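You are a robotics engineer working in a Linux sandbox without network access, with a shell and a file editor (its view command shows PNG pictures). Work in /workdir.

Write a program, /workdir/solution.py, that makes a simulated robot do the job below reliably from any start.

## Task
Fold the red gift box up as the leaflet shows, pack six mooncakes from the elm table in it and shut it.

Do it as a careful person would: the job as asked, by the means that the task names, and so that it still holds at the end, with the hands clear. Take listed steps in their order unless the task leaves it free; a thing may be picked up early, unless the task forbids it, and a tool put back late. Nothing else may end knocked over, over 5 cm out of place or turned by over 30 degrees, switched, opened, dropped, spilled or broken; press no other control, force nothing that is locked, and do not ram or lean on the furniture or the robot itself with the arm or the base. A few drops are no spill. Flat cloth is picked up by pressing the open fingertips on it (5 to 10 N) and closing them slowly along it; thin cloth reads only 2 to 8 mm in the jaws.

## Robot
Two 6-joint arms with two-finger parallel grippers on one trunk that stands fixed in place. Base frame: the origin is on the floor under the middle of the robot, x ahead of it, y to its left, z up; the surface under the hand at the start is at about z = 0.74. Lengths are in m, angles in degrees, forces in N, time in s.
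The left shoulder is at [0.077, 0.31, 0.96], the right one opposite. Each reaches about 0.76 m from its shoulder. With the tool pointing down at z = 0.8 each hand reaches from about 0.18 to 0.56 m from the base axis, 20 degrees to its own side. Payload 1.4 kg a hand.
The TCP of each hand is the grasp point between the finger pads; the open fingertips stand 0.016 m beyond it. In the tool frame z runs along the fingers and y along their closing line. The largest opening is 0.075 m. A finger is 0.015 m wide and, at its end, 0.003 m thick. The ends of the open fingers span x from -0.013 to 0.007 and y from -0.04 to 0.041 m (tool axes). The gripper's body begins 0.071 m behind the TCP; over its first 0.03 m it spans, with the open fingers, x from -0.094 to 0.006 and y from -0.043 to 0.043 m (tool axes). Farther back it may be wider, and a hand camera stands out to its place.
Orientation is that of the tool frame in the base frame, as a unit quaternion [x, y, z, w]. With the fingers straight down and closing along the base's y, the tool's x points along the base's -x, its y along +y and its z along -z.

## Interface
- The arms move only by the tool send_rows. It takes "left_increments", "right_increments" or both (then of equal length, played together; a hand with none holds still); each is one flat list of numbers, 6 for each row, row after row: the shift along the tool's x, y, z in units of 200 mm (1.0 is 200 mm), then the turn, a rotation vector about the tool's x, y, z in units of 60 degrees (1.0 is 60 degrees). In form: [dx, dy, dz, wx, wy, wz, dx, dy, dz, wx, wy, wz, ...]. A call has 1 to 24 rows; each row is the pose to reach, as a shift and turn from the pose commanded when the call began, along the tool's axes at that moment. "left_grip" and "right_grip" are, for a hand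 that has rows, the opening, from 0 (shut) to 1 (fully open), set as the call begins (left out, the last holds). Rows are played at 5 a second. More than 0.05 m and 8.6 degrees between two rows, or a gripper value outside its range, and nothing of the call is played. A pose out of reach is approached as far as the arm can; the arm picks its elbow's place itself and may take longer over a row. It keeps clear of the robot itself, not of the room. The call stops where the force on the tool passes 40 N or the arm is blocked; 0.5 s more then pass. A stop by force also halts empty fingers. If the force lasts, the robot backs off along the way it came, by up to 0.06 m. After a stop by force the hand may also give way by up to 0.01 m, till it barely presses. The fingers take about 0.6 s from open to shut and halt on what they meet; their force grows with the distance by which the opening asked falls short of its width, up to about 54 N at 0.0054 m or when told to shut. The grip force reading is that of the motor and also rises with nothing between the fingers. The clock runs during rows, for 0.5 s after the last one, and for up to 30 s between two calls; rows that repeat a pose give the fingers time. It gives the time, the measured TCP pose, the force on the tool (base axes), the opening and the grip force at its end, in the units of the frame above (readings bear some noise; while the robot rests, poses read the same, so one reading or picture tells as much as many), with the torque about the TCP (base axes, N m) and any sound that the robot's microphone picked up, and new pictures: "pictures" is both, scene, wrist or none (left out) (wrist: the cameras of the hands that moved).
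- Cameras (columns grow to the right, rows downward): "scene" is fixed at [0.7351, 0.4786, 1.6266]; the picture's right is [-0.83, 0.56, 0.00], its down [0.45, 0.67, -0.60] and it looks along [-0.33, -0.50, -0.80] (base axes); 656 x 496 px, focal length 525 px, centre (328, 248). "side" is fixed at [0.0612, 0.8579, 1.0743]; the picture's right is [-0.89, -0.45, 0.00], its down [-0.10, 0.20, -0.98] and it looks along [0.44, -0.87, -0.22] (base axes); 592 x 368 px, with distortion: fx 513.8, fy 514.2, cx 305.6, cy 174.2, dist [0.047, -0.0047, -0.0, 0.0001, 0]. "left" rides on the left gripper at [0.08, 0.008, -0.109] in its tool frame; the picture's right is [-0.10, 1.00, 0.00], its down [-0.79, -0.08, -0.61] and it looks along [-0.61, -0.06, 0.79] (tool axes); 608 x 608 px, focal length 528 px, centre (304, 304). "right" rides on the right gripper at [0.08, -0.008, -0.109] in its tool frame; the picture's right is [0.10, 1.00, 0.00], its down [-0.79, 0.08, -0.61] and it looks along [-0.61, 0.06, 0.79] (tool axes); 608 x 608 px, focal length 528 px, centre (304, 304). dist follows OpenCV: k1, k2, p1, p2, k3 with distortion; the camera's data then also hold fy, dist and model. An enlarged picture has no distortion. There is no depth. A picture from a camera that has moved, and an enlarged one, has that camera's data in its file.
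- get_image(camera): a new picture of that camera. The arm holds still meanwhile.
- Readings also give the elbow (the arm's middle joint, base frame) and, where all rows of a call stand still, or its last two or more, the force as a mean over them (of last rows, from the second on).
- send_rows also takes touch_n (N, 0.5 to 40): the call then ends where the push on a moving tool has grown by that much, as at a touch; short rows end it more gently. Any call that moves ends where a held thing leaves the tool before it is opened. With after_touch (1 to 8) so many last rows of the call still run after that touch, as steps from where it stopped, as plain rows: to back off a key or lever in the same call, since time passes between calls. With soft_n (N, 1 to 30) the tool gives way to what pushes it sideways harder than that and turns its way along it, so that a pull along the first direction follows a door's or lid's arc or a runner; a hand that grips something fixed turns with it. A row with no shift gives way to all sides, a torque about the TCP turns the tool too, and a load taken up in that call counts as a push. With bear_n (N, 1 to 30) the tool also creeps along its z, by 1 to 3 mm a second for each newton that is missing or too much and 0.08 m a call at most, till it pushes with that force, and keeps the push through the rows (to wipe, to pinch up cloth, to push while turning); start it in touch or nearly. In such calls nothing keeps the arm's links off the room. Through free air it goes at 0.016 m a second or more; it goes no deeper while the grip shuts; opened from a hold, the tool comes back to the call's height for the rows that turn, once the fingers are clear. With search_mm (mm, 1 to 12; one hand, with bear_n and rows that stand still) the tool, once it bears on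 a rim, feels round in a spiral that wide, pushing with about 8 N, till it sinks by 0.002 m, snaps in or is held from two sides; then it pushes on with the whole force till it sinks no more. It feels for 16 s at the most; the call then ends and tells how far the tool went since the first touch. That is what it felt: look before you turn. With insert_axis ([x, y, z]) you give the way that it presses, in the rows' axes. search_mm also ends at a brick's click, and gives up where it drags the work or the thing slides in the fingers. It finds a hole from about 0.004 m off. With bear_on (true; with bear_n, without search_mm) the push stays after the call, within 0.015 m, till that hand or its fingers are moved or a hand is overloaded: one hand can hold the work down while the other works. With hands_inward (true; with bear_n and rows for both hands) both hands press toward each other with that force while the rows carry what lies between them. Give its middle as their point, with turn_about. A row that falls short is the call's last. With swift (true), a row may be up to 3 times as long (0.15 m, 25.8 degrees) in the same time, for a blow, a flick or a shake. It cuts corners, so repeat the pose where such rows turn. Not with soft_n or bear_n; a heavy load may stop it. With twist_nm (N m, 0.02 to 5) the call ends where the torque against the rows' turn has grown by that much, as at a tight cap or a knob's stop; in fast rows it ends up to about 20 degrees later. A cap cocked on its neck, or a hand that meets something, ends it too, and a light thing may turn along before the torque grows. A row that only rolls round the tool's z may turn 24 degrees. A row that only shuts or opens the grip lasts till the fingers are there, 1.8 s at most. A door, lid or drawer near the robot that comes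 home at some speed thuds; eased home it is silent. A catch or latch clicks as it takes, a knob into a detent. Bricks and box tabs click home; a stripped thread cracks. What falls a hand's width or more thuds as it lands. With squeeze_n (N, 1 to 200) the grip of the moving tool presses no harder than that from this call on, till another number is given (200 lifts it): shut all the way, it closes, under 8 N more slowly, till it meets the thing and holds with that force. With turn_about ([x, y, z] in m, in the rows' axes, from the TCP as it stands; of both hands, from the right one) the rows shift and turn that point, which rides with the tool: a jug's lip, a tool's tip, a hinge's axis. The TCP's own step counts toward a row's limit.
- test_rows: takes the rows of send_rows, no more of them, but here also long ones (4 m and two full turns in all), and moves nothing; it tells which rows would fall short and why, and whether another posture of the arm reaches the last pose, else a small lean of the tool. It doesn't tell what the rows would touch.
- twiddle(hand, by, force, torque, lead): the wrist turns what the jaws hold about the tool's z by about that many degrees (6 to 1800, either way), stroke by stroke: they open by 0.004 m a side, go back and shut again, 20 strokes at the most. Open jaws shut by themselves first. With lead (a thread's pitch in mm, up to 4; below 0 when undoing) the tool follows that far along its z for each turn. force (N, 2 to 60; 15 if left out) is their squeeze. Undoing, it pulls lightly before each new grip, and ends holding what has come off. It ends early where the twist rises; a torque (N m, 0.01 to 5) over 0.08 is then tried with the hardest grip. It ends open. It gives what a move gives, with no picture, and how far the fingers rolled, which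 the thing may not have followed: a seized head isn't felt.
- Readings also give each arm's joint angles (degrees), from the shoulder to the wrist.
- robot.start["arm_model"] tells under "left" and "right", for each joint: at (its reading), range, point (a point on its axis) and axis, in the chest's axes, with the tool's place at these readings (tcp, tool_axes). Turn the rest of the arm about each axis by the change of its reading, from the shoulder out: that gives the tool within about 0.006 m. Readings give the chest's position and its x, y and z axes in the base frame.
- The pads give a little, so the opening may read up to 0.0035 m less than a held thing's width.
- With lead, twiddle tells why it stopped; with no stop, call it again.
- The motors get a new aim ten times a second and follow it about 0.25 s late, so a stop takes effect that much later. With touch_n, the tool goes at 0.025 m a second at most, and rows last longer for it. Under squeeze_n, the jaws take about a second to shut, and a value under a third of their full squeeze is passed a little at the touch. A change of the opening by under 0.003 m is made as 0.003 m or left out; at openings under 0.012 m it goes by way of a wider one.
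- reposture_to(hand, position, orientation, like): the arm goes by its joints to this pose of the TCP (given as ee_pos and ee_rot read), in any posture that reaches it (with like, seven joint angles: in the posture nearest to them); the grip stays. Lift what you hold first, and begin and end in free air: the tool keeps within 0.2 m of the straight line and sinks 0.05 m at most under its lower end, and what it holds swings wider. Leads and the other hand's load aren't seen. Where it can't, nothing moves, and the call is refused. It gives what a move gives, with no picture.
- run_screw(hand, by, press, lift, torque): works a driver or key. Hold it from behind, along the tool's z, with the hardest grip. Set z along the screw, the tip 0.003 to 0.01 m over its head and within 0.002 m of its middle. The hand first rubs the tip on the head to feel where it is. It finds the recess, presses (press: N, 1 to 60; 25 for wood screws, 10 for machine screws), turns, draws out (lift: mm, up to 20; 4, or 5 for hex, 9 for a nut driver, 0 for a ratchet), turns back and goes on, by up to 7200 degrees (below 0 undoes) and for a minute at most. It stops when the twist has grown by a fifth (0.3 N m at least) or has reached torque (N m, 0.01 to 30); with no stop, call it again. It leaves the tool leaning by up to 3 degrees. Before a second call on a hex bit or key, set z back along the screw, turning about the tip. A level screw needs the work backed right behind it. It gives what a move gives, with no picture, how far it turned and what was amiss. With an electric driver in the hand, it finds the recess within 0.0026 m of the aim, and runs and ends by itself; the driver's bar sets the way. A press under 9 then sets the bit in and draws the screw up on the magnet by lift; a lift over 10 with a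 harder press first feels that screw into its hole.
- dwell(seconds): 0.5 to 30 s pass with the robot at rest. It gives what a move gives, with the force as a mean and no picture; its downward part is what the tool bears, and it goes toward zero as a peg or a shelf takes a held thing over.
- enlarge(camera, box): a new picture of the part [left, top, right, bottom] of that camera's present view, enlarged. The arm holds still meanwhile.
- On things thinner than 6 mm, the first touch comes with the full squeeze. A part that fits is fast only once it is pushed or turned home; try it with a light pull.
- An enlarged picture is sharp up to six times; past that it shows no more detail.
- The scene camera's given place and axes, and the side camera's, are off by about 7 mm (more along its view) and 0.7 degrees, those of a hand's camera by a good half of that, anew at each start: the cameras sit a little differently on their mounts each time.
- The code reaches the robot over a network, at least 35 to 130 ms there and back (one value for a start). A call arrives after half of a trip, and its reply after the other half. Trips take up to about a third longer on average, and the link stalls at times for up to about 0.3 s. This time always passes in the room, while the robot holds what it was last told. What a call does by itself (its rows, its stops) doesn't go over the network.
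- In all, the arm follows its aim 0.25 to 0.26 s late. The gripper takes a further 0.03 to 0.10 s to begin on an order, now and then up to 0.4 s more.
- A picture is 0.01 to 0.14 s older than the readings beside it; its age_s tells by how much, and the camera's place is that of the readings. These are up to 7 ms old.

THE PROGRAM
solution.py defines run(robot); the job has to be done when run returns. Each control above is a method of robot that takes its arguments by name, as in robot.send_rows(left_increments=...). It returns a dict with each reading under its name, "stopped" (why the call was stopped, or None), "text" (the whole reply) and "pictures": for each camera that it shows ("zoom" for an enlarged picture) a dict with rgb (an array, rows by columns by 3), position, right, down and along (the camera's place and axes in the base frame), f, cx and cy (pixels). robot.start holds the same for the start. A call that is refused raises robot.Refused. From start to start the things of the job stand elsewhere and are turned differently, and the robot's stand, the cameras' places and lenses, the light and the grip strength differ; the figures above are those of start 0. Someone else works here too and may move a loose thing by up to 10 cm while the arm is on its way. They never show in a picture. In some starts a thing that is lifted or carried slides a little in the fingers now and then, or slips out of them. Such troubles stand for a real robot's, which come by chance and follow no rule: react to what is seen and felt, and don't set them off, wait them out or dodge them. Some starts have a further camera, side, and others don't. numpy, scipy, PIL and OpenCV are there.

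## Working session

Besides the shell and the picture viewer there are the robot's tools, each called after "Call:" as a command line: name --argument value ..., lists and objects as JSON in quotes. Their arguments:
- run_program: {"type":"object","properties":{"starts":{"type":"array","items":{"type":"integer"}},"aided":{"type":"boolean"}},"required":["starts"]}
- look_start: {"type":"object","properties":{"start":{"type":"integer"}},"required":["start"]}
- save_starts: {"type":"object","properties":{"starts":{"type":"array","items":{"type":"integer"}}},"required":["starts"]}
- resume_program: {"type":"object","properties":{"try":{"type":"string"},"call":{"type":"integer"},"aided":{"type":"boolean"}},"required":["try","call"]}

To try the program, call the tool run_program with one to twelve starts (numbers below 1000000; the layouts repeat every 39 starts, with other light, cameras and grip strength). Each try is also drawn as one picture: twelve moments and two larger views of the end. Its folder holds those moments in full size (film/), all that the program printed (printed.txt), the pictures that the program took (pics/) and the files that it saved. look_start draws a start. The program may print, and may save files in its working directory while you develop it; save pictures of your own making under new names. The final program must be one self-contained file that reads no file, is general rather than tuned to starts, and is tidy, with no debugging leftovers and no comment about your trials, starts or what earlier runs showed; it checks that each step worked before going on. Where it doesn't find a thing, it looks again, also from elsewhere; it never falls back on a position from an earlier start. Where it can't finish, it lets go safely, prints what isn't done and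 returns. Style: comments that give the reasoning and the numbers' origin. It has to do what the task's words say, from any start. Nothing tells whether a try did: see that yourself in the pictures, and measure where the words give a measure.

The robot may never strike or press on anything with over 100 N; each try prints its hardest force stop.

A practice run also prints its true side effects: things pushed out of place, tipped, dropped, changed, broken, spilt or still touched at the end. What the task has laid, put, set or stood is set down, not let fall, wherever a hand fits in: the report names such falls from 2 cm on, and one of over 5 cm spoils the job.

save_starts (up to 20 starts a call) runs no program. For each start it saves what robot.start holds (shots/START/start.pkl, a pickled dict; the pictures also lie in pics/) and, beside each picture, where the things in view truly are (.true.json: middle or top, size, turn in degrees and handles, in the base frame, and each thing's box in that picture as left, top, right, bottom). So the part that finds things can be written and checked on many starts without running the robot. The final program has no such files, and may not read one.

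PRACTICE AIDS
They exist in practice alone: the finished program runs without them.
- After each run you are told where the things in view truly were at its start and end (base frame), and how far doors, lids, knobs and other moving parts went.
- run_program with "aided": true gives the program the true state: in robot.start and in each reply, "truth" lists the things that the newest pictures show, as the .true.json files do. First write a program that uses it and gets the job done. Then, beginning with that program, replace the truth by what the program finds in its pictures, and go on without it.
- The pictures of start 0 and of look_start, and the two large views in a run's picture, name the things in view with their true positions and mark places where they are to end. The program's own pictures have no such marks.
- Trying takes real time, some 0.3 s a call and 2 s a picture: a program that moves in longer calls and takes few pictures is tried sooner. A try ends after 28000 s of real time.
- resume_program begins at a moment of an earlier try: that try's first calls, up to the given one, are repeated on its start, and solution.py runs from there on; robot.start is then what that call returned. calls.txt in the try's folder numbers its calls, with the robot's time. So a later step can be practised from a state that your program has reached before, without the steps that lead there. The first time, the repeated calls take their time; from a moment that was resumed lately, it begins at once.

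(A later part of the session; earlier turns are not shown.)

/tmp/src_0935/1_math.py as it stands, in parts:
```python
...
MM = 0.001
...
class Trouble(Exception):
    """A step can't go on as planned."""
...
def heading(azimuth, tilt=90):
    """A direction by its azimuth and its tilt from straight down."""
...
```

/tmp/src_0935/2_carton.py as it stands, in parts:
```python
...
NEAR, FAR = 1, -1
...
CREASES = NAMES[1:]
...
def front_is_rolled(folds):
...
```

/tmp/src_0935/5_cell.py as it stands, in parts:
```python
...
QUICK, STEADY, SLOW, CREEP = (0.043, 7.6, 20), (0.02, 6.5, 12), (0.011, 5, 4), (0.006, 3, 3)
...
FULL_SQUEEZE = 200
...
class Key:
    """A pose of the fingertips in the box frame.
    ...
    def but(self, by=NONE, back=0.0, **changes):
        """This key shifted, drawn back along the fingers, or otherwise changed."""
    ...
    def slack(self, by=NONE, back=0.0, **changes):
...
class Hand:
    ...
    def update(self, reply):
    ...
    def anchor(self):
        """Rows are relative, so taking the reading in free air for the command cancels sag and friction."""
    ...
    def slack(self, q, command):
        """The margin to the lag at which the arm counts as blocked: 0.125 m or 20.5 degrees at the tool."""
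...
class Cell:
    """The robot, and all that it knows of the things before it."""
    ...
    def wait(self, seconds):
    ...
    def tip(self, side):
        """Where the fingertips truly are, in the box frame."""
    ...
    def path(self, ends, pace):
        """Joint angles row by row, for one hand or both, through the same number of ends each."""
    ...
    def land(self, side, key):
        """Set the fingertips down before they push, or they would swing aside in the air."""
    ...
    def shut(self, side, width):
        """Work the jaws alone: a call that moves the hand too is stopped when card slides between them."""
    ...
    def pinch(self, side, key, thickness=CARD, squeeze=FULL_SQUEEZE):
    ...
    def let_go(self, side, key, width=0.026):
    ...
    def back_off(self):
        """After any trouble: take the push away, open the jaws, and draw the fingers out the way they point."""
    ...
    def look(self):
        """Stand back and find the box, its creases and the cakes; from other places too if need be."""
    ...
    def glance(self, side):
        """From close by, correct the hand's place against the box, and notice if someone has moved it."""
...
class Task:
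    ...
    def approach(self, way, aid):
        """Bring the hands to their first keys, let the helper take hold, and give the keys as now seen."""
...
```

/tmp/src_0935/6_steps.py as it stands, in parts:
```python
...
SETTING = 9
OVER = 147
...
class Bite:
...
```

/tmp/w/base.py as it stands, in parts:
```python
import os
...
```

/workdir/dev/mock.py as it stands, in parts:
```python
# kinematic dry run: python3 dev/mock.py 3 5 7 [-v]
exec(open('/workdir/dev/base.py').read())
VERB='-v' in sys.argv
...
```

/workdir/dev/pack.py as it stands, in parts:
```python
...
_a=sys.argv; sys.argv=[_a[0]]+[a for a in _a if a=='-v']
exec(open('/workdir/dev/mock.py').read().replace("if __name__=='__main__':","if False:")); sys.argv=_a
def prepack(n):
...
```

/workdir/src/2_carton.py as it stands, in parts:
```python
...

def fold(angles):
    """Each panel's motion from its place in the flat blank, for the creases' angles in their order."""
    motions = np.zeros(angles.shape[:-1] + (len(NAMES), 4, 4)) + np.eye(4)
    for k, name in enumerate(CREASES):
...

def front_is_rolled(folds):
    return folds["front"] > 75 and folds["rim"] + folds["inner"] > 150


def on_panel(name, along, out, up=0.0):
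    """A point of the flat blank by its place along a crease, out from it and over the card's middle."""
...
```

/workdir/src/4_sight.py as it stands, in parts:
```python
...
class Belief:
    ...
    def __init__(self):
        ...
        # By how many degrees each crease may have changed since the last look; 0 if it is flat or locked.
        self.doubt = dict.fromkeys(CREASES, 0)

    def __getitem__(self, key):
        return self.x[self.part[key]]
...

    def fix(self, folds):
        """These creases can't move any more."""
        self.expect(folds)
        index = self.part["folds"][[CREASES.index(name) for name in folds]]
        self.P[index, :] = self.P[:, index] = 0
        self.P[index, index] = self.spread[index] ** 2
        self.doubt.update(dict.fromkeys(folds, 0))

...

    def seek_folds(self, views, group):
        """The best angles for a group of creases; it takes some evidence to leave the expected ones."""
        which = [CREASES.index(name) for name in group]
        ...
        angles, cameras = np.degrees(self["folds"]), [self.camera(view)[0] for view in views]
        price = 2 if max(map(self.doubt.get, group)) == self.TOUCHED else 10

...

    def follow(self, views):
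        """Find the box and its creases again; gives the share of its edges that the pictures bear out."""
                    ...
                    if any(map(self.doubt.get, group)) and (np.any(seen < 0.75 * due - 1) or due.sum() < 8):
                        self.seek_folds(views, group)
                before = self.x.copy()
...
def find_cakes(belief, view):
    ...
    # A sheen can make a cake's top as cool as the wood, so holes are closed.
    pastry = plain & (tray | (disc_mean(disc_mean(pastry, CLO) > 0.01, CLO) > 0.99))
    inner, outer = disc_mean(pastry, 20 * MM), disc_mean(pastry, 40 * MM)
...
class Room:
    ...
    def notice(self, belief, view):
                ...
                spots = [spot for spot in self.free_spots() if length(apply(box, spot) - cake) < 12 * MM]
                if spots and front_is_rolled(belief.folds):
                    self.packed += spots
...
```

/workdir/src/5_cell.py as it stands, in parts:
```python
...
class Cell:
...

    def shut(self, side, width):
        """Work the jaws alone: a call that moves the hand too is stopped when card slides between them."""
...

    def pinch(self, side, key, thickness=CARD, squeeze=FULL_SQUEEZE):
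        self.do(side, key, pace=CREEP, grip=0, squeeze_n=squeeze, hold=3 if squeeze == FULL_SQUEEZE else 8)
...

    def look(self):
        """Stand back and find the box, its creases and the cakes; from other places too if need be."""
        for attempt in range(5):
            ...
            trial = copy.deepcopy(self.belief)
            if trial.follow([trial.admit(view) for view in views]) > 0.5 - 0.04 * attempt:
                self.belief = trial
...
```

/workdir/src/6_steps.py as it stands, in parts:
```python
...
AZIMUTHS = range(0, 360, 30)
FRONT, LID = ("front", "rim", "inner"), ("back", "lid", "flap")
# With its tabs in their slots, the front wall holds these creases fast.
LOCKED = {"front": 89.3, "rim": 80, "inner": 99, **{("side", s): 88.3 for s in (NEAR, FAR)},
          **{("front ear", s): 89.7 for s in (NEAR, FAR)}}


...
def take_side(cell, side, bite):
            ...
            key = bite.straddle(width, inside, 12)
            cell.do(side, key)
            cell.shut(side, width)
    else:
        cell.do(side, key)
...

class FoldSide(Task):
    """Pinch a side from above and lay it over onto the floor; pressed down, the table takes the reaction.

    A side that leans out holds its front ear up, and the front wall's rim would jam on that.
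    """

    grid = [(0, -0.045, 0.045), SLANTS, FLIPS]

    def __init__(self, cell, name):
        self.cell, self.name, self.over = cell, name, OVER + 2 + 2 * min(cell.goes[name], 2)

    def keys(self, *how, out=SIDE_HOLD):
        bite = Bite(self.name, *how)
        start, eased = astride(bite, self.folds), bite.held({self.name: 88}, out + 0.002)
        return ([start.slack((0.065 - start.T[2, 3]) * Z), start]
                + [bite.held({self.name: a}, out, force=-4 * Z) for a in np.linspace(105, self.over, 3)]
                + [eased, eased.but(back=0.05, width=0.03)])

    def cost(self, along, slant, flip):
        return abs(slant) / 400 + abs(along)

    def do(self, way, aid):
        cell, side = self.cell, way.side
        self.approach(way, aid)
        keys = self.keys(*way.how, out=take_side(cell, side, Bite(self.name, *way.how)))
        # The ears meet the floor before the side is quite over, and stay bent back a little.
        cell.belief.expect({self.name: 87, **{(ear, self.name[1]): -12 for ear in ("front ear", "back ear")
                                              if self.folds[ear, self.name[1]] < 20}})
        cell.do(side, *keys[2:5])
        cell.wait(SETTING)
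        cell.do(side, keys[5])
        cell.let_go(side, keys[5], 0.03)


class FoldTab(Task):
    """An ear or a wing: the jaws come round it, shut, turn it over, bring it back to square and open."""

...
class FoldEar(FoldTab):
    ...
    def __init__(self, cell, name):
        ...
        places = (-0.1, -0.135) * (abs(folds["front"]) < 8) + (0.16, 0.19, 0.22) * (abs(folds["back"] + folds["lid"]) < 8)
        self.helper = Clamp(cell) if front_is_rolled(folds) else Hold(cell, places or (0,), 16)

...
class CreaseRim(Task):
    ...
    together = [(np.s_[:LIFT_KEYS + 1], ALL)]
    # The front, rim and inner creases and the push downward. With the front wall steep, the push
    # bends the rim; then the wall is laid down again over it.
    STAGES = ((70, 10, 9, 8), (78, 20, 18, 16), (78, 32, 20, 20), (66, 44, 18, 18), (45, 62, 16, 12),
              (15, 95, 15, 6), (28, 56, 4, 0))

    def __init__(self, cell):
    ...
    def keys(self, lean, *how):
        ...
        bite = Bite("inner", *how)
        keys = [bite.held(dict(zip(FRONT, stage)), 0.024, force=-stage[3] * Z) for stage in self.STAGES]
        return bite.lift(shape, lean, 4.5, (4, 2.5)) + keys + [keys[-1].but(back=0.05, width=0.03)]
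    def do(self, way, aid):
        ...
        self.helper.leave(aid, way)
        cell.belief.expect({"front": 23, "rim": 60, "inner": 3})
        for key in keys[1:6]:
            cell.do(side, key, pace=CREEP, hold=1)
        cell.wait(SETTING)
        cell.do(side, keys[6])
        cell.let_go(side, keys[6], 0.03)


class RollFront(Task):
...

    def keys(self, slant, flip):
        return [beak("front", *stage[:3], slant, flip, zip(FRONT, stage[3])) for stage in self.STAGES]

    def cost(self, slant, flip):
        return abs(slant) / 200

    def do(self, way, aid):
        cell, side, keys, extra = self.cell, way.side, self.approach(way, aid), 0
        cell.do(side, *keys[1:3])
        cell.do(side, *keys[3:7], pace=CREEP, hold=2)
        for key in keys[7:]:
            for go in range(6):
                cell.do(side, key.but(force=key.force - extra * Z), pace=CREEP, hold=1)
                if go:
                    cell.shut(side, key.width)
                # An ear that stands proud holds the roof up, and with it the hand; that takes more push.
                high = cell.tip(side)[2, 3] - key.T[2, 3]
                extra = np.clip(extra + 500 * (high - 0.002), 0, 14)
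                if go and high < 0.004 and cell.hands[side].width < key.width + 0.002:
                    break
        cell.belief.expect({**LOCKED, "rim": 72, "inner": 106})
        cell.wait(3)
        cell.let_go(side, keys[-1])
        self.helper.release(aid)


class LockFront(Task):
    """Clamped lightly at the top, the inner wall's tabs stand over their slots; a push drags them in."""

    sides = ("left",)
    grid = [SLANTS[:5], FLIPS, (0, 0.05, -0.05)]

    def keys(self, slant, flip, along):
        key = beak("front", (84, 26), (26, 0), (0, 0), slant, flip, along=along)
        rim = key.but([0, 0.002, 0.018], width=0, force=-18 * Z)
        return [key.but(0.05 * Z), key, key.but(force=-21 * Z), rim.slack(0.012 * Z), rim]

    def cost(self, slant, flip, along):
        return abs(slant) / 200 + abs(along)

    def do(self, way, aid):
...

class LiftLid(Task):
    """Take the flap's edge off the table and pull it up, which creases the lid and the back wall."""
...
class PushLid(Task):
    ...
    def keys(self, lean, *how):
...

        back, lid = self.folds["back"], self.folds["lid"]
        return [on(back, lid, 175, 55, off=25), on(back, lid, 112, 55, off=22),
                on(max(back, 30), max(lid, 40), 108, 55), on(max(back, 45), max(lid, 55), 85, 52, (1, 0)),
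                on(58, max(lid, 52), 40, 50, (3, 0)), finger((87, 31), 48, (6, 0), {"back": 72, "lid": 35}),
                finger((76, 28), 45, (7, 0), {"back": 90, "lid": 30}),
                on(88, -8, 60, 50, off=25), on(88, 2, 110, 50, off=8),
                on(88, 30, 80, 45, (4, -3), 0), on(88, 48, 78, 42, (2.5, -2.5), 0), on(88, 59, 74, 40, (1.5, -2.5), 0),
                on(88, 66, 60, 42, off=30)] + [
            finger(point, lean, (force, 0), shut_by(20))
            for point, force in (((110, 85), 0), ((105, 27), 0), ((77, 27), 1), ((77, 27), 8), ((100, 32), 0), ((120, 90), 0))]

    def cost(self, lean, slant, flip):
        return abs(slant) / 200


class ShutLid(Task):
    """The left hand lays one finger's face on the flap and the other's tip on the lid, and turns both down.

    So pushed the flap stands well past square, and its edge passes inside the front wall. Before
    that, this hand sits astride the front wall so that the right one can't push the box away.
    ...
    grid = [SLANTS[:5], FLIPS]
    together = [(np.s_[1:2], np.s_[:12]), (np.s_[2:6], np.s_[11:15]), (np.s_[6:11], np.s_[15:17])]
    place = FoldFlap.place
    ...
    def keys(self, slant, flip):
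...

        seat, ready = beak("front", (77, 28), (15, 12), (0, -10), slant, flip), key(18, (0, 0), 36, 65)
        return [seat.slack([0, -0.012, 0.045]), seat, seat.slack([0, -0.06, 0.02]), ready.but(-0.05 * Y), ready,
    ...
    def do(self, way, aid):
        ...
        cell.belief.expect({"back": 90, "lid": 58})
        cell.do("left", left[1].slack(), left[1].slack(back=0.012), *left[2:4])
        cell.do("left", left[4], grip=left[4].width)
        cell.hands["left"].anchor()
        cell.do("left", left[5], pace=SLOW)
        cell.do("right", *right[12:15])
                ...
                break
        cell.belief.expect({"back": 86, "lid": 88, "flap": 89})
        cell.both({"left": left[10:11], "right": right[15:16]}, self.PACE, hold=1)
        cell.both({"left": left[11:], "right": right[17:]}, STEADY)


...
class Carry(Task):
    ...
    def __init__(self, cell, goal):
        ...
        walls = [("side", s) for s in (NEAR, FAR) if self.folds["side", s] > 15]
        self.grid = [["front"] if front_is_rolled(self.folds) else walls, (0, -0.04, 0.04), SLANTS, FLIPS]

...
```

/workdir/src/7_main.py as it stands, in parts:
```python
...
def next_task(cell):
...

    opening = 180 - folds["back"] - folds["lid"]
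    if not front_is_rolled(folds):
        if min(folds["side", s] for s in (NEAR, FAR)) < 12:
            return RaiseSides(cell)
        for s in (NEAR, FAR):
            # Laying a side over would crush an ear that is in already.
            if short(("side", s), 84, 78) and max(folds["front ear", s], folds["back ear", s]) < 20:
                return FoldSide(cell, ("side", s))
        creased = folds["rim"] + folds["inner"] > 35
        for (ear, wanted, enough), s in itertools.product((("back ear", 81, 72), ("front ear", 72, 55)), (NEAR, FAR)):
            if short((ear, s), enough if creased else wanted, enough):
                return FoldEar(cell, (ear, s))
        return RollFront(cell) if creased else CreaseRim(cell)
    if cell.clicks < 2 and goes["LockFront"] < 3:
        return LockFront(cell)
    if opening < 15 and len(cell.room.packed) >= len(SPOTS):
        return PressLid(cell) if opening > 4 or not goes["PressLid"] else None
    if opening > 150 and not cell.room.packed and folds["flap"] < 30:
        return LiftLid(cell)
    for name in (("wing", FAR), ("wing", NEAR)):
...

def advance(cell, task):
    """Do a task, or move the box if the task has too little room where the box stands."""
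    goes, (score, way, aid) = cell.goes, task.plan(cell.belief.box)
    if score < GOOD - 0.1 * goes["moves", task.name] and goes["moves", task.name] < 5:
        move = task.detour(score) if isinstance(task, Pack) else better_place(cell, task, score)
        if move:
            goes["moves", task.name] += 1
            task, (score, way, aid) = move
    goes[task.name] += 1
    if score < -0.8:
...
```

```bash
cd /workdir; cat > /tmp/e3.py <<'E'
import sys; sys.path.insert(0,'/workdir/dev')
from ed import *
sub(4,'> THR)','> 0.1)'); sub(4,'disc_mean(disc_mean(pastry, CLO) > 0.01, CLO)','disc_mean(disc_mean(pastry, 10 * MM) > 0.01, 10 * MM)')
# prices
sub(4,'''    def seek_folds(self, views, group):
        """The best angles for a group of creases; it takes some evidence to leave the expected ones."""''','''    def seek_folds(self, views, group, trust):
        """The best angles for a group of creases.

        Seen from few places, a standing panel can have the outline of a flat one. So it takes some
        edge points' evidence to leave the expected angles, the more if nothing has touched them.
        """''')
sub(4,'price = 2 if max(map(self.doubt.get, group)) == self.TOUCHED else 10','price = trust if max(map(self.doubt.get, group)) == self.TOUCHED else 20')
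sub(4,'def follow(self, views):','def follow(self, views, trust):')
sub(4,'self.seek_folds(views, group)','self.seek_folds(views, group, trust)')
sub(4,'''        self.doubt = dict.fromkeys(CREASES, 0)
''','''        self.doubt = dict.fromkeys(CREASES, 0)
        self.locked = False
''')
sub(4,'''    def fix(self, folds):
        """These creases can't move any more."""
        self.expect(folds)
        index = self.part["folds"][[CREASES.index(name) for name in folds]]
''','''    def lock(self):
        self.expect(LOCKED)
        self.locked, index = True, self.part["folds"][[CREASES.index(name) for name in LOCKED]]
''')
sub(4,'self.doubt.update(dict.fromkeys(folds, 0))','self.doubt.update(dict.fromkeys(LOCKED, 0))')
sub(4,'if spots and front_is_rolled(belief.folds):','if spots and belief.locked:')
L='''# With its tabs in their slots, the front wall holds these creases fast.
LOCKED = {"front": 89.3, "rim": 80, "inner": 99, **{("side", s): 88.3 for s in (NEAR, FAR)},
          **{("front ear", s): 89.7 for s in (NEAR, FAR)}}
'''
sub(6,L,'')
sub(2,'''

def fold(angles):''',L+'''

def fold(angles):''')
sub(2,'''def front_is_rolled(folds):
    return folds["front"] > 75 and folds["rim"] + folds["inner"] > 150


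''','')
# cell
between(5,'    def shut(self, side, width):','    def pinch(self','')
sub(5,'''    def look(self):
        """Stand back and find the box, its creases and the cakes; from other places too if need be."""''','''    def look(self, went_well):
        """Stand back and find the box, its creases and the cakes; from other places too if need be."""''')
sub(5,'trial.follow([trial.admit(view) for view in views]) >','trial.follow([trial.admit(view) for view in views], 12 if went_well else 3) >')
sub(6,'''            cell.do(side, key)
            cell.shut(side, width)
''','''            cell.do(side, key, grip=width, hold=2)
''')
# FoldSide
between(6,'class FoldSide(Task):','class FoldTab(Task):','''class FoldSide(Task):
    """Pinch a side from above and lay it over onto the floor; pressed down, the table takes the reaction.

    A side that leans out holds its front ear up, and the front wall's rim would jam on that. Once the
    ears are in, they meet the floor just past square, so then the side is only held upright for a while.
    """

    grid = [(0, -0.045, 0.045), SLANTS, FLIPS]

    def __init__(self, cell, s, ears_in=False):
        self.cell, self.panel, self.name = cell, ("side", s), ("upright" if ears_in else "side", s)
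        self.over = 92 if ears_in else OVER + 2 + 2 * min(cell.goes[self.name], 2)

    def keys(self, *how, out=SIDE_HOLD):
        bite = Bite(self.panel, *how)
        start, eased = astride(bite, self.folds), bite.held({self.panel: 88}, out + 0.002)
        return ([start.slack((0.065 - start.T[2, 3]) * Z), start]
                + [bite.held({self.panel: a}, out, force=-4 * Z) for a in np.linspace(min(self.over, 105), self.over, 3)]
                + [eased, eased.but(back=0.05, width=0.03)])

    def cost(self, along, slant, flip):
        return abs(slant) / 400 + abs(along)

    def do(self, way, aid):
        cell, side, s = self.cell, way.side, self.panel[1]
        self.approach(way, aid)
        keys = self.keys(*way.how, out=take_side(cell, side, Bite(self.panel, *way.how)))
        # Flat ears meet the floor before the side is quite over, and stay bent back a little.
        cell.belief.expect({self.panel: 87, **{(ear, s): -12 for ear in EARS if self.folds[ear, s] < 20}})
        cell.do(side, *keys[2:5])
        cell.wait(SETTING)
        cell.do(side, keys[5])
        cell.let_go(side, keys[5], 0.03)


''')
sub(6,'''FRONT, LID = ("front", "rim", "inner"), ("back", "lid", "flap")''','''FRONT, LID, EARS = ("front", "rim", "inner"), ("back", "lid", "flap"), ("front ear", "back ear")''')
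sub(6,'self.helper = Clamp(cell) if front_is_rolled(folds) else Hold(cell, places or (0,), 16)','self.helper = Hold(cell, places or (0,), 16)')
sub(6,'["front"] if front_is_rolled(self.folds) else walls','["front"] if cell.belief.locked else walls')
# CreaseRim
sub(6,'''    # The front, rim and inner creases and the push downward. With the front wall steep, the push
    # bends the rim; then the wall is laid down again over it.
    STAGES = ((70, 10, 9, 8), (78, 20, 18, 16), (78, 32, 20, 20), (66, 44, 18, 18), (45, 62, 16, 12),
              (15, 95, 15, 6), (28, 56, 4, 0))
''','''    # The front, rim and inner creases, and the push inward and down. With the front wall upright
    # against the sides, the push bends the rim more than the crease beyond it; then the wall is laid
    # down again over it.
    STAGES = ((70, 10, 9, 1, 4), (82, 13, 13, 1, 4), (90, 16, 15, 2.5, 10), (90, 22, 17, 4.5, 18), (86, 38, 14, 4, 16),
              (60, 62, 14, 0, 12), (30, 88, 12, 0, 10), (4, 112, 10, 0, 11), (28, 58, 4, 0, 0))
''')
sub(6,'0.024, force=-stage[3] * Z) for stage in self.STAGES]','0.024, force=stage[3] * Y - stage[4] * Z) for stage in self.STAGES]')
sub(6,'''        cell.belief.expect({"front": 23, "rim": 60, "inner": 3})
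        for key in keys[1:6]:
            cell.do(side, key, pace=CREEP, hold=1)
        cell.wait(SETTING)
        cell.do(side, keys[6])
        cell.let_go(side, keys[6], 0.03)
''','''        cell.belief.expect({"front": 23, "rim": 63, "inner": 3})
        for key in keys[1:-2]:
            cell.do(side, key, pace=CREEP, hold=1)
        cell.wait(SETTING)
        cell.do(side, keys[-2])
        cell.let_go(side, keys[-2], 0.03)
''')
# RollFront
between(6,'''    def keys(self, slant, flip):
        return [beak("front", *stage[:3]''','class LiftLid(Task):','''    def keys(self, slant, flip):
        keys = [beak("front", *stage[:3], slant, flip, zip(FRONT, stage[3])) for stage in self.STAGES]
        top = keys[-1].but(0.02 * Z, force=-21 * Z)
        return keys + [top, top.but([0, 0.002, 0.018], width=0, force=-18 * Z)]

    def cost(self, slant, flip):
        return abs(slant) / 200

    def do(self, way, aid):
        cell, side, (*keys, top, rim), extra = self.cell, way.side, self.approach(way, aid), 0
        cell.do(side, *keys[1:3])
        cell.do(side, *keys[3:7], pace=CREEP, hold=2)
        for key in keys[7:]:
            for go in range(6):
                cell.do(side, key.but(force=key.force - extra * Z), pace=CREEP, hold=1, grip=key.width if go else None)
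                # An ear that stands proud holds the roof up, and with it the hand; that takes more push.
                high = cell.tip(side)[2, 3] - key.T[2, 3]
                extra = np.clip(extra + 500 * (high - 0.002), 0, 14)
                if go and high < 0.004 and cell.hands[side].width < key.width + 0.002:
                    break
        cell.belief.expect({**LOCKED, "rim": 72, "inner": 106})
        self.lock(side, top, rim)
        self.helper.release(aid)
        if cell.clicks < 2:
            raise Trouble("the tabs haven't clicked")

    def lock(self, side, top, rim):
        """Clamped lightly at the top, the inner wall's tabs stand over their slots; a push drags them in."""
        cell = self.cell
        cell.do(side, top.slack(), pace=SLOW, hold=1)
        cell.do(side, top.slack(), grip=0, squeeze_n=10, hold=9)
        for force in (6, 12, 18, 23):
            if cell.clicks < 2:
                cell.do(side, top.but(force=-force * Z), pace=(0.004, 3, 3), hold=3)
        cell.do(side, Key(cell.tip(side)), grip=0.014, squeeze_n=FULL_SQUEEZE, hold=4)
        cell.let_go(side, top)
        if cell.clicks < 2:
            # The tabs may be in the slots' mouths by now, and then a press on the rim sends them home.
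            cell.do(side, rim.slack(0.012 * Z), grip=0, hold=2)
            cell.land(side, rim)
            cell.wait(1)
            cell.do(side, rim.slack(), rim.slack(0.03 * Z))


''')
# PushLid
between(6,'''        back, lid = self.folds["back"], self.folds["lid"]
        return [on(back, lid, 175''','''    def cost(self, lean, slant, flip):''','''        back, lid = self.folds["back"], self.folds["lid"]
        if lid < 40:
            sweep = [on(back, lid, 175, 55, off=25), on(back, lid, 112, 55, off=22),
                     on(max(back, 30), 40, 108, 55), on(max(back, 45), 55, 85, 52, (1, 0)),
                     on(58, 52, 40, 50, (3, 0)), finger((87, 31), 48, (6, 0), {"back": 72, "lid": 35}),
                     finger((76, 28), 45, (7, 0), {"back": 90, "lid": 30}),
                     on(88, -8, 60, 50, off=25), on(88, 2, 110, 50, off=8),
                     on(88, 30, 80, 45, (4, -3), 0), on(88, 48, 78, 42, (2.5, -2.5), 0), on(88, 59, 74, 40, (1.5, -2.5), 0)]
        else:
            # A lid that has been shut before gives way sooner than the wall, and its wings would land
            # on the back ears. So it is pushed close to its crease.
            sweep = [on(back, lid, 90, 55, off=45), on(back, lid, 28, 52, off=20)] + [
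                on(np.interp(u, [0, 4], [back, 88]), np.interp(u, [0, 4, 8], [lid, max(lid, 54), 63]), 28, 48,
                   (np.interp(u, [0, 4, 8, 9], [1, 7, 7, 2]), np.interp(u, [0, 3, 8], [0, -1, -7])), 0) for u in range(10)]
        return sweep + [on(88, 66, 60, 42, off=30)] + [
            finger(point, lean, (force, 0), shut_by(20))
            for point, force in (((110, 85), 0), ((105, 27), 0), ((77, 27), 1), ((77, 27), 8), ((100, 32), 0), ((120, 90), 0))]

''')
# ShutLid
between(6,'''        seat, ready = beak("front", (77, 28)''','''    def cost(self, slant, flip):
        return abs(slant) / 300''','''        def rocked(gap, angle, force, up=0):
            """Lifted straight off, the outer finger would drag the flap out; so the inner one stays and presses."""
            inner = outside("lid", 138 - self.SPAN * np.cos(np.radians(self.TUCKED - 90)), shut_by(gap)) + (0, up)
            across = self.SPAN * heading(angle - gap)[:2]
            key = beak("front", (inner - across) * [-1, 1], across, force, slant, flip, shut_by(gap, 90 + max(angle, 0)))
            return key.but(at=key.width / 2 * np.sign(key.T[1, 1]) * Y)

        seat, ready = beak("front", (77, 28), (15, 12), (0, -10), slant, flip), key(18, (0, 0), 36, 65)
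        return [seat.slack([0, -0.012, 0.045]), seat, seat.slack([0, -0.045, 0.006], 0.028), ready.but(-0.05 * Y), ready,
                key(18, (0, -3), 36), key(19, (2, -3), 14), key(22, (7, -4)), key(15, (7, -4.5)), key(7, (7, -4.5)),
                rocked(6, 9, (2, -8)), rocked(1, -4, (0, -9)), rocked(1, -4, (0, 0), 60)]

''')
sub(6,'''        cell.do("left", left[1].slack(), left[1].slack(back=0.012), *left[2:4])
        cell.do("left", left[4], grip=left[4].width)
        cell.hands["left"].anchor()
''','''        cell.do("left", left[1].slack(), grip=0.026, hold=1)
        cell.do("left", left[1].slack(back=0.028), *left[2:4])
        cell.do("left", left[4], grip=left[4].width, hold=1)
        cell.hands["left"].anchor()
        cell.glance("left")
''')
sub(6,'''        cell.belief.expect({"back": 86, "lid": 88, "flap": 89})
        cell.both({"left": left[10:11], "right": right[15:16]}, self.PACE, hold=1)
        cell.both({"left": left[11:], "right": right[17:]}, STEADY)
''','''        cell.belief.expect({"back": 86, "lid": 92, "flap": 87})
        cell.both({"left": left[10:12], "right": [right[16].but(force=right[16].force / k) for k in (2, 4)]}, self.PACE)
        cell.wait(3)
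        cell.both({"left": [left[11].slack(), left[12]], "right": right[17:]}, STEADY)
''')
sub(6,'(np.s_[6:11], np.s_[15:17])]','(np.s_[6:12], np.s_[15:17])]')
# main
between(7,'''    opening = 180''','''    if opening < 15''','''    opening = 180 - folds["back"] - folds["lid"]
    if not cell.belief.locked:
        if min(folds["side", s] for s in (NEAR, FAR)) < 12:
            return RaiseSides(cell)
        for s in (NEAR, FAR):
            # Laying a side over would crush an ear that is in already.
            if short(("side", s), 84, 78) and max(folds[ear, s] for ear in EARS) < 20:
                return FoldSide(cell, s)
        creased = folds["rim"] + folds["inner"] > 35
        for (ear, wanted, enough), s in itertools.product((("back ear", 81, 72), ("front ear", 72, 55)), (NEAR, FAR)):
            if short((ear, s), enough if creased else wanted, enough) and not goes["RollFront"]:
                return FoldEar(cell, (ear, s))
        if not creased:
            return CreaseRim(cell)
        for s in (NEAR, FAR):
            if folds["side", s] < 82.5 and goes["upright", s] <= goes["RollFront"]:
                return FoldSide(cell, s, ears_in=True)
        return RollFront(cell)
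''')
sub(7,'''            try:
                advance(cell, task)
            except Trouble as trouble:
                print(f"{task.name}: {trouble}")
                cell.back_off()
            if cell.clicks >= 2:
                cell.belief.fix(LOCKED)
            cell.look()
''','''            went_well = True
            try:
                advance(cell, task)
            except Trouble as trouble:
                print(f"{task.name}: {trouble}")
                went_well = False
                cell.back_off()
            if cell.clicks >= 2:
                cell.belief.lock()
            cell.look(went_well)
''')
E
python3 /tmp/e3.py; grep -n "LockFront\|\.look\b\|look(\|front_is_rolled\|\.fix\|follow" dev/*.py | cut -c1-220; cat dev/b.sh; sed -n 1,200p dev/mock.py
```

```text
dev/e10.py:1:def lift(g,tilt,lean,f,top,rows,follow=0.5):
dev/e10.py:13:        path.append(g.w('left',F(96.4+41*np.cos(r),z0+41*np.sin(r),a*follow),(-ff*np.cos(r)-t*np.sin(r),0,-ff*np.sin(r)+t*np.cos(r)),off))
dev/e10.py:14:    r=g.play({'left':path},pictures='wrist'); g.check(r); g.rep('left',r,F(96.4+41*np.cos(np.radians(a)),z0+41*np.sin(np.radians(a)),a*follow))
dev/e25.py:4:    def look(tag):
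dev/e25.py:7:    g.do('right', k, grip=0.06, hold=2); look('open')
dev/e25.py:8:    wait(g, 5); look('5s')
dev/e25.py:13:        g.do('right', k, hold=1); look('e%d'%e)
dev/e25.py:14:    wait(g, 8); look('8s')
dev/e25.py:16:    g.do('right', k, grip=0.06, hold=2); look('open')
dev/mock.py:46:    m_look(c)
dev/mock.py:47:def m_look(c,*a,**k):
dev/mock.py:51:Cell.calibrate,Cell.look,Cell.glance=m_cal,m_look,m_glance
dev/mock.py:58:_lk=LockFront.do
dev/mock.py:64:LockFront.do=lk
dev/pack.py:14:    print('==',n,end=' '); C0=time.process_time(); LOG.clear(); c=prepack(n); c.look()
dev/pack.py:21:        c.look()
dev/seq.py:29:        if len(clicks)>=2 and clicks[1]<n: b.fix(LOCKED)
dev/seq.py:30:        vs=views[:3]; share=b.follow([b.admit(v) for v in vs]); cpu.append(time.process_time()-t0)
#!/bin/bash
# dev build: b.sh LIMIT [python assignments...]   e.g. b.sh 3000 'CHEAT=1' 'RESUME="/workdir/runs/x/cp/50.pkl"' 'STOP=lambda s,d:d.steps>=2'
cd /workdir; { echo "LIMIT=$1; CHEAT=0; LENIENT=0; RESUME=None; STOP=None; AFTER_RESUME=None"; shift; for a in "$@"; do echo "$a"; done; } > /tmp/limit.py
dev/mk.sh src/[1-7]_*.py /tmp/limit.py dev/dog.py dev/harness.py
# kinematic dry run: python3 dev/mock.py 3 5 7 [-v]
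exec(open('/workdir/dev/base.py').read())
VERB='-v' in sys.argv
class Fake:
    class Refused(Exception): pass
    def __init__(s,n):
        s.start=pickle.load(open(f'/workdir/shots/{n}/start.pkl','rb'))
        s.T={k:pose(Rotation.from_quat(s.start[k+'_ee_rot']).as_matrix(),s.start[k+'_ee_pos']) for k in SIDES}
        s.w={k:.075 for k in SIDES}; s.t=0; s.calls=0; s.pics=0
        s.things=[t for f in glob.glob(f'/workdir/shots/{n}/pics/*.true.json') for t in json.load(open(f))['things']]
    def reply(s):
        r={'stopped':None,'time':s.t}
        for k in SIDES:
            r[k+'_ee_pos']=s.T[k][:3,3].tolist(); r[k+'_ee_rot']=Rotation.from_matrix(s.T[k][:3,:3]).as_quat().tolist(); r[k+'_width']=s.w[k]; r[k+'_joint angles']=s.start[k+'_joint angles']
        s.calls+=1
        if s.calls>3000: raise SystemExit('too many calls')
        return r
    def send_rows(s,**a):
        ns=set()
        for k in SIDES:
            if k+'_grip' in a:
                assert k+'_increments' in a, 'grip without rows'
                assert 0<=a[k+'_grip']<=1
                s.w[k]=a[k+'_grip']*.075
            if k+'_increments' in a:
                R=np.reshape(a[k+'_increments'],(-1,6)); ns.add(len(R)); assert 1<=len(R)<=24 and np.isfinite(R).all()
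                Ts=pose(Rotation.from_rotvec(R[:,3:]*np.radians(60)).as_matrix(),R[:,:3]*.2)
                st=inverse(np.concatenate([[np.eye(4)],Ts[:-1]]))@Ts
                d,an=length(st[:,:3,3]).max(),np.degrees(length(rotvec(st))).max()
                if d>.05 or an>8.6: print('   !!! ROW LIMIT',d,an)
                s.T[k]=s.T[k]@Ts[-1]
        assert len(ns)==1
        s.t+=ns.pop()*.2+.6
        return s.reply()
    def dwell(s,seconds): s.t+=seconds; return s.reply()
def m_cal(c):
    r=c.robot; b=next(t for t in r.things if t['name']=='red gift box')
    c.belief.box=on_table(*b['centre'][:2],b['yaw'])
    views=[c.belief.admit(View(r.start['pictures'][n],c.hands,n)) for n in ('scene',*SIDES)]
    c.room.survey(c.belief,views)
    for t in r.things:
        if t['name']=='mooncake':
            p=np.array([*t['centre'][:2],TABLE+CAKE_HEIGHT])
            if all(length(p-o)>.02 for o in c.room.loose): c.room.loose.append(p)
    print('box',b['centre'][:2],b['yaw']%360,'edge %.2f end %.2f'%(c.room.edge,c.room.end),'leaflet x %.2f'%c.room.leaflet[:,0].min(),len(c.room.loose),'cakes')
    m_look(c)
def m_look(c,*a,**k):
    lookouts = {side: c.lookouts(side) for side in sorted(SIDES, key=lambda side: -c.tip(side)[2, 3])}
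    c.travel({side: keys[0] for side, keys in lookouts.items()}); c.robot.pics+=3
def m_glance(c,side,*a,**k): c.robot.pics+=1
Cell.calibrate,Cell.look,Cell.glance=m_cal,m_look,m_glance
Cell.check_grip=lambda *a,**k:None
Cell.picture=lambda c,n:None
_admit=Belief.admit
Belief.admit=lambda b,v: v and _admit(b,v)
Room.notice=lambda r,b,v:list(r.loose)
Belief.discover=lambda b,v:1
_lk=LockFront.do
def lk(s,*a):
    try: _lk(s,*a)
    except Trouble as e:
        if 'click' not in str(e): raise
    s.cell.clicks=2
LockFront.do=lk
_both=Cell.both
def both(c,keys,*a,**k):
    _both(c,keys,*a,**k)
    for side in keys:
        q=c.joints(side,Batch(keys[side][-1:],c.belief.folds),c.belief.box)[0][0]
        c.robot.true=getattr(c.robot,'true',{}); c.robot.true[side]=(c.robot.T[side].copy(),q); c.hands[side].q=q
Cell.both=both
_upd=Hand.update
def cls(c):
    for s in c.__subclasses__(): yield s; yield from cls(s)
LOG=[]
def wrap(C):
    f=C.__dict__.get('do')
    if not f: return
    def do(s,way,aid):
        t=s.cell.robot.t
        w=way
        sc=min(w.score,aid.score if aid else 9)
        LOG.append((s.name,getattr(s,'planned',sc)))
        if VERB: print('  %-22s %5.2f'%(s.name,getattr(s,'planned',sc)),w.side,w.how,'%.2f'%w.score,aid and (aid.how,round(aid.score,2)),'t=%.0f cpu=%.1f'%(t,time.process_time()-C0), ('-> %s %.0f'%(s.goal[:2,3],yaw_of(s.goal)%360)) if hasattr(s,'goal') else (way.task.cake[:2].round(2),apply(s.cell.belief.box,aid.task.top)[:2].round(2),'high %.3f'%max(k.T[2,3] for k in s.course(way,aid)[2])) if isinstance(s,MoveCake) else '')
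        return f(s,way,aid)
    C.do=do
for C in list(cls(Task)): wrap(C)
def wrapplan(C):
    f=C.__dict__['plan']
    def plan(s,box,*a,**k):
        r=f(s,box,*a,**k)
        if np.allclose(box,s.cell.belief.box): s.planned=r[0]
        return r
    C.plan=plan
for C in [Task]+list(cls(Task)):
    if 'plan' in C.__dict__: wrapplan(C)
def short(n): return n if isinstance(n,str) else ''.join(w[0] for w in n[0].split())+'NF'[n[1]<0]
if __name__=='__main__':
  for n in [int(a) for a in sys.argv[1:] if a[0]!='-']:
    print('==',n,end=' '); C0=time.process_time(); LOG.clear()
    r=Fake(n); run(r)
    print('  ',' '.join('%s:%.1f'%(short(a).replace('cake ','c'),b) if b<.45 else short(a).replace('cake ','c') for a,b in LOG))
    print('   sim %.0f s, %d calls, %d pics, cpu %.0f'%(r.t,r.calls,r.pics,time.process_time()-C0),flush=True)
```

```bash
cd /workdir; cat > /tmp/e4.py <<'E'
import sys; sys.path.insert(0,'/workdir/dev')
from ed import *
sub(7,'''            if short((ear, s), enough if creased else wanted, enough) and not goes["RollFront"]:''','''            hidden = ear == "front ear" and goes["RollFront"]
            if short((ear, s), enough if creased else wanted, enough) and not hidden:''')
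between('/workdir/dev/mock.py','_lk=LockFront.do','_both=Cell.both','''_lk=RollFront.lock
def lk(s,*a): _lk(s,*a); s.cell.clicks=2
RollFront.lock=lk
''')
E
python3 /tmp/e4.py; grep -c click runs/09[58]*/calls.log | tr '\n' ' '; grep -h -o "click[a-z, ]*" runs/09[58]*/calls.log | sort | uniq -c; cat dev/harness.py; (python3 dev/mock.py 32 3 > /tmp/a1.txt 2>&1 & python3 dev/mock.py 34 13 > /tmp/a2.txt 2>&1; wait); cat /tmp/a1.txt /tmp/a2.txt
```

```text
runs/095_start40/calls.log:2 runs/095_start42/calls.log:2 runs/095_start43/calls.log:2 runs/095_start47/calls.log:0 runs/095_start51/calls.log:4 runs/095_start54/calls.log:2 runs/095_start60/calls.log:2 runs/095_start66/calls.log:3 runs/095_start73/calls.log:2 runs/095_start75/calls.log:2 runs/098_start112/calls.log:0 runs/098_start79/calls.log:2 runs/098_start80/calls.log:0 runs/098_start82/calls.log:2 runs/098_start83/calls.log:2 runs/098_start84/calls.log:4 runs/098_start87/calls.log:0 runs/098_start88/calls.log:3 runs/098_start89/calls.log:2 runs/098_start91/calls.log:2      32 click, click
      6 clicked in 
# ---- dev harness (appended after src). Needs LIMIT, CHEAT, RESUME, STOP from /tmp/limit.py
import pickle, time, os, traceback, sys
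np.set_printoptions(precision=1,suppress=True,linewidth=220)
TRUE={'front wall':'front','wall top':'rim','inner wall':'inner','back wall':'back','lid':'lid','lid flap':'flap'}
for _w,_s in (('right',NEAR),('left',FAR)):
    for _a,_b in (('side','side'),('front ear','front ear'),('back ear','back ear'),('lid wing','wing')): TRUE[_w+' '+_a]=(_b,_s)
def sn(n): return n.replace('cake ','c') if isinstance(n,str) else ''.join(w[0] for w in n[0].split())+'NF'[n[1]<0]
AB={n:(n[:2] if isinstance(n,str) else sn(n)) for n in CREASES}
class Dv: n=0; t=0; now={}; fresh={}; box=None; tilt=0; cakes=[]; views=[]; t0=time.time(); shown={}; task=''; steps=0
_out=open('out.txt','w'); _log=open('calls.log','w')
def say(*a):
    s=' '.join(map(str,a)).replace('np.float64','')
    print(s,file=_out,flush=True); print('## '+s,file=_log,flush=True)
_print=print
def take_truth(r):
    Dv.fresh={}
    for t in r.get('truth') or []:
        if t['name']=='red gift box': Dv.box=on_table(*t['centre'][:2],t['yaw']); Dv.tilt=t.get('tilt',0)
        if 'now' in t and t['name'][13:] in TRUE: Dv.fresh[TRUE[t['name'][13:]]]=t['now']
    Dv.now.update(Dv.fresh)
    if r.get('truth'): Dv.cakes=[t['centre'] for t in r['truth'] if t['name']=='mooncake']
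def fs(f): return ' '.join('%s%.0f'%(AB[n],f[n]) for n in CREASES if abs(f.get(n,0))>1.5)
_call=Cell.call
def call(c,name,**a):
    Dv.n+=1
    try: r=_call(c,name,**a)
    except Trouble as e: say('   REFUSED',Dv.n,e); raise
    Dv.t=r.get('time',Dv.t); take_truth(r); Dv.last=r
    if name=='send_rows':
        L=[]
        for s in SIDES:
            if s+'_increments' in a:
                T=c.tip(s); L.append('%s[%d] %s w%.0f F%s'%(s[0],len(a[s+'_increments'])//6,(T[:3,3]*1000).round(),c.hands[s].width*1000,(np.array(r[s+'_ft_force'])@c.belief.box[:3,:3]).round()))
        ch={n:v for n,v in Dv.fresh.items() if abs(v-Dv.shown.get(n,0))>1.5}; Dv.shown.update(ch)
        bx=''
        if Dv.box is not None:
            D=inverse(c.belief.box)@Dv.box; bx='B(%.0f,%.0f,%.0f%s)'%(D[0,3]*1000,D[1,3]*1000,yaw_of(D),' t%d'%Dv.tilt if Dv.tilt else '')
        print(Dv.n,'%.0f'%Dv.t,*L,bx,' '.join('%s%.0f'%(AB[n],v) for n,v in ch.items()),r['stopped'] or '',r.get('heard') or '',file=_log,flush=True)
        short=[v for k,v in r.items() if 'out of reach' in k]
        if r['stopped'] or short or r.get('heard'): say('   call',Dv.n,(r['stopped'] or '')[:110],str(short)[:170] if short else '',r.get('heard') or '')
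    else: print(Dv.n,'%.0f'%Dv.t,name,a if name!='enlarge' else '',fs(Dv.fresh) if name=='dwell' else '',file=_log,flush=True)
    return r
Cell.call=call
_vinit=View.__init__
def vinit(v,picture,hands,name):
    _vinit(v,picture,hands,name); v.raw=dict(call=Dv.n,name=name,picture={k:x for k,x in picture.items() if k!='rgb'},hands={s:dict(read=h.read,q=h.q,width=h.width) for s,h in hands.items()},truth=dict(box=Dv.box,fresh=dict(Dv.fresh),now=dict(Dv.now),cakes=Dv.cakes))
    Dv.views.append(v)
View.__init__=vinit
def record(kind,c,before):
    os.makedirs('rec',exist_ok=True)
    pickle.dump(dict(kind=kind,task=Dv.task,before=before,after=(c.belief.x,c.belief.P),room=dict(vars(c.room)),start=Dv.start,views=[dict(v.raw,png=cv2.imencode('.png',v.rgb,[cv2.IMWRITE_PNG_COMPRESSION,1])[1]) for v in Dv.views]),open('rec/%04d_%s.pkl'%(Dv.n,kind),'wb')); Dv.views=[]
def compare(c,fresh):
    if Dv.box is None: return '',False
    D=inverse(Dv.box)@c.belief.box; f=c.belief.folds
    bad={n:f[n]-v for n,v in fresh.items() if abs(f[n]-v)>4}
    return 'err(%.0f,%.0f,%.1f) '%(D[0,3]*1000,D[1,3]*1000,yaw_of(D))+' '.join('%s%+.0f'%(AB[n],v) for n,v in bad.items()), length(D[:2,3])>.02 or abs(yaw_of(D))>5 or any(abs(v)>12 for v in bad.values())
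def checkpoint(c):
    os.makedirs('cp',exist_ok=True)
    pickle.dump(dict(n=Dv.n,x=c.belief.x,P=c.belief.P,belief=dict(vars(c.belief)),room=dict(vars(c.room)),hands={s:{k:v for k,v in vars(h).items() if k!='chain'} for s,h in c.hands.items()},
        rest={k:v for k,v in vars(c).items() if k not in ('robot','hands','belief','room','scene')},start=Dv.start,scene=Dv.scene,now=Dv.now),open('cp/%d.pkl'%Dv.n,'wb'))
_adj=Belief.adjust
def adj(b,*a):
    Dv.adj=r=_adj(b,*a); return r
Belief.adjust=adj; Dv.adj=None
def watched(name):
    f=getattr(Cell,name)
    def g(c,*a,**k):
        before=c.belief.x.copy(),c.belief.P.copy(); Dv.views=[]; t=time.process_time(); err=None
        try: res=f(c,*a,**k)
        except Trouble as e: err=e
        fresh={}
        for v in Dv.views: fresh.update(v.raw['truth']['fresh'])
        nv=len(Dv.views); record(name,c,before); text,bad=compare(c,fresh)
        if name!='glance' and Dv.box is not None:
            stale={n:v for n,v in Dv.now.items() if n not in fresh and abs(c.belief.folds[n]-v)>12}
            if stale: text+=' STALE? '+' '.join('%s=%.0f'%(AB[n],c.belief.folds[n]) for n in stale); bad=True; fresh.update(stale)
        if name=='glance':
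            print('## glance',a,text,err or '',Dv.adj,file=_log,flush=True)
            if err and str(Dv.task).startswith('cake') and LENIENT: say('   glance failed (ignored)',Dv.adj); err=res=None
        else:
            say('  %s@%d t=%.0f v%d %.1fs'%(name,Dv.n,Dv.t,nv,time.process_time()-t),'B(%.3f,%.3f,%.0f)'%(*c.belief.box[:2,3],yaw_of(c.belief.box)%360),fs(Dv.now if Dv.box is not None else c.belief.folds),'|',text,'VISION FAIL' if bad or err else '', 'cakes %d+%d'%(len(c.room.loose),len(c.room.packed)))
            if CHEAT and (bad or err) and Dv.box is not None:
                c.belief.box=Dv.box; c.belief.expect(fresh); err=None; res=None
            if not err: checkpoint(c)
        if err: raise err
        return res
    setattr(Cell,name,g)
for _n in ('look','glance','calibrate'): watched(_n)
def _subs(c):
    for s in c.__subclasses__(): yield s; yield from _subs(s)
def _wrapdo(C):
    f=C.__dict__['do']
    def do(s,way,aid):
        Dv.task=s.name; w=way
        if STOP and STOP(s,Dv): say('STOP before',s.name); raise SystemExit
        Dv.steps+=1
        say('%s@%d'%(sn(s.name),Dv.n),'%.2f'%getattr(s,'planned',9),w.side,w.how,aid.how if aid else '',('-> (%.2f,%.2f,%.0f)'%(*s.goal[:2,3],yaw_of(s.goal)%360)) if hasattr(s,'goal') else '%s->%s'%((way.task.cake[:2]*1000).round(),(apply(s.cell.belief.box,aid.task.top)[:2]*1000).round()) if isinstance(s,MoveCake) else '','[real %.0f cpu %.0f]'%(time.time()-Dv.t0,time.process_time()))
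        try: return f(s,way,aid)
        except Trouble as e: say('  TROUBLE@%d'%Dv.n,str(e)[:160],'in',[fr.name+':%d'%fr.lineno for fr in traceback.extract_tb(e.__traceback__)][1:4]); raise
    C.do=do
def _wrapplan(C):
    f=C.__dict__['plan']
    def plan(s,box,*a,**k):
        r=f(s,box,*a,**k)
        if np.allclose(box,s.cell.belief.box): s.planned=r[0]
        return r
    C.plan=plan
for _C in [Task]+list(_subs(Task)):
    if 'do' in _C.__dict__: _wrapdo(_C)
    if 'plan' in _C.__dict__: _wrapplan(_C)
_init=Cell.__init__
def cinit(c,robot):
    if not RESUME:
        Dv.start={k:v for k,v in robot.start.items() if k not in ('pictures','truth','text')}; Dv.scene=robot.start['pictures']['scene']; take_truth(robot.start)
        return _init(c,robot)
    def far(f):
        hs=pickle.load(open(f,'rb'))['hands']; return sum(length(hs[s]['read'][:3,3]-robot.start[s+'_ee_pos']) for s in SIDES)
    cp=pickle.load(open(min(__import__('glob').glob('/workdir/runs/%s*/cp/*.pkl'%RESUME[0] if RESUME[1] is None else '/workdir/runs/%s*/cp/%s.pkl'%RESUME),key=far),'rb')); Dv.n,Dv.start,Dv.scene,Dv.now=cp['n'],cp['start'],cp['scene'],cp['now']; start=cp['start']; c.robot=robot
    chest=pose(np.transpose(start["chest axes"]),start["chest position"])
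    c.hands={s:Hand(s,Chain(start["arm_model"][s],chest),start) for s in SIDES}
    for s in SIDES: vars(c.hands[s]).update(cp['hands'][s])
    c.belief,c.room=Belief(),Room(); c.belief.x,c.belief.P=cp['x'],cp['P']; vars(c.belief).update(cp.get('belief',{})); vars(c.room).update(cp['room']); vars(c).update(cp['rest']); c.scene=View(cp['scene'],c.hands,'scene')
    Cell.calibrate=lambda c:None
    if AFTER_RESUME: AFTER_RESUME(c)
Cell.__init__=cinit
_run=run
def run(robot):
    try: _run(robot); say('END')
    except SystemExit: pass
    except Exception: say(traceback.format_exc()); raise
    finally: say('[sim %.0f calls %d real %.0f cpu %.0f rss %d]'%(Dv.t,Dv.n,time.time()-Dv.t0,time.process_time(),__import__('resource').getrusage(0).ru_maxrss//1024))
== 32 box [0.422, 0.037] 181.0 edge 0.27 end -0.44 leaflet x 0.69 6 cakes
   RaiseSides Carry sN Carry sF Carry beN Carry beF feN feF CreaseRim RollFront LiftLid Carry wF Carry wN Carry flap c1 c2 c3 c4 c5 c6 ShutLid PressLid
   sim 789 s, 333 calls, 127 pics, cpu 25
== 3 box [0.36, -0.035] 192.0 edge 0.15 end -0.54 leaflet x 0.52 6 cakes
   Drag RaiseSides sN sF Carry beN beF feN feF Carry CreaseRim RollFront LiftLid Carry wF:0.4 Carry wN flap c1 c2 c3 c4 c5 c6 ShutLid PressLid
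   sim 772 s, 318 calls, 119 pics, cpu 30
== 34 box [0.401, 0.068] 192.0 edge 0.18 end -0.48 leaflet x 0.55 6 cakes
   RaiseSides sN sF beN Carry beF Carry feN feF CreaseRim RollFront LiftLid Carry wF:0.4 Carry wN Carry flap c1 c2 c3 c4 c5 MoveCake c6 ShutLid PressLid
   sim 790 s, 329 calls, 122 pics, cpu 29
== 13 box [0.387, 0.036] 153.0 edge 0.21 end -0.49 leaflet x 0.61 6 cakes
   RaiseSides sN sF Carry beN Carry beF feN feF CreaseRim RollFront Carry LiftLid Carry wF Carry wN Carry flap c1 c2 c3 c4 c5 MoveCake c6 ShutLid PressLid
   sim 807 s, 335 calls, 126 pics, cpu 34
```

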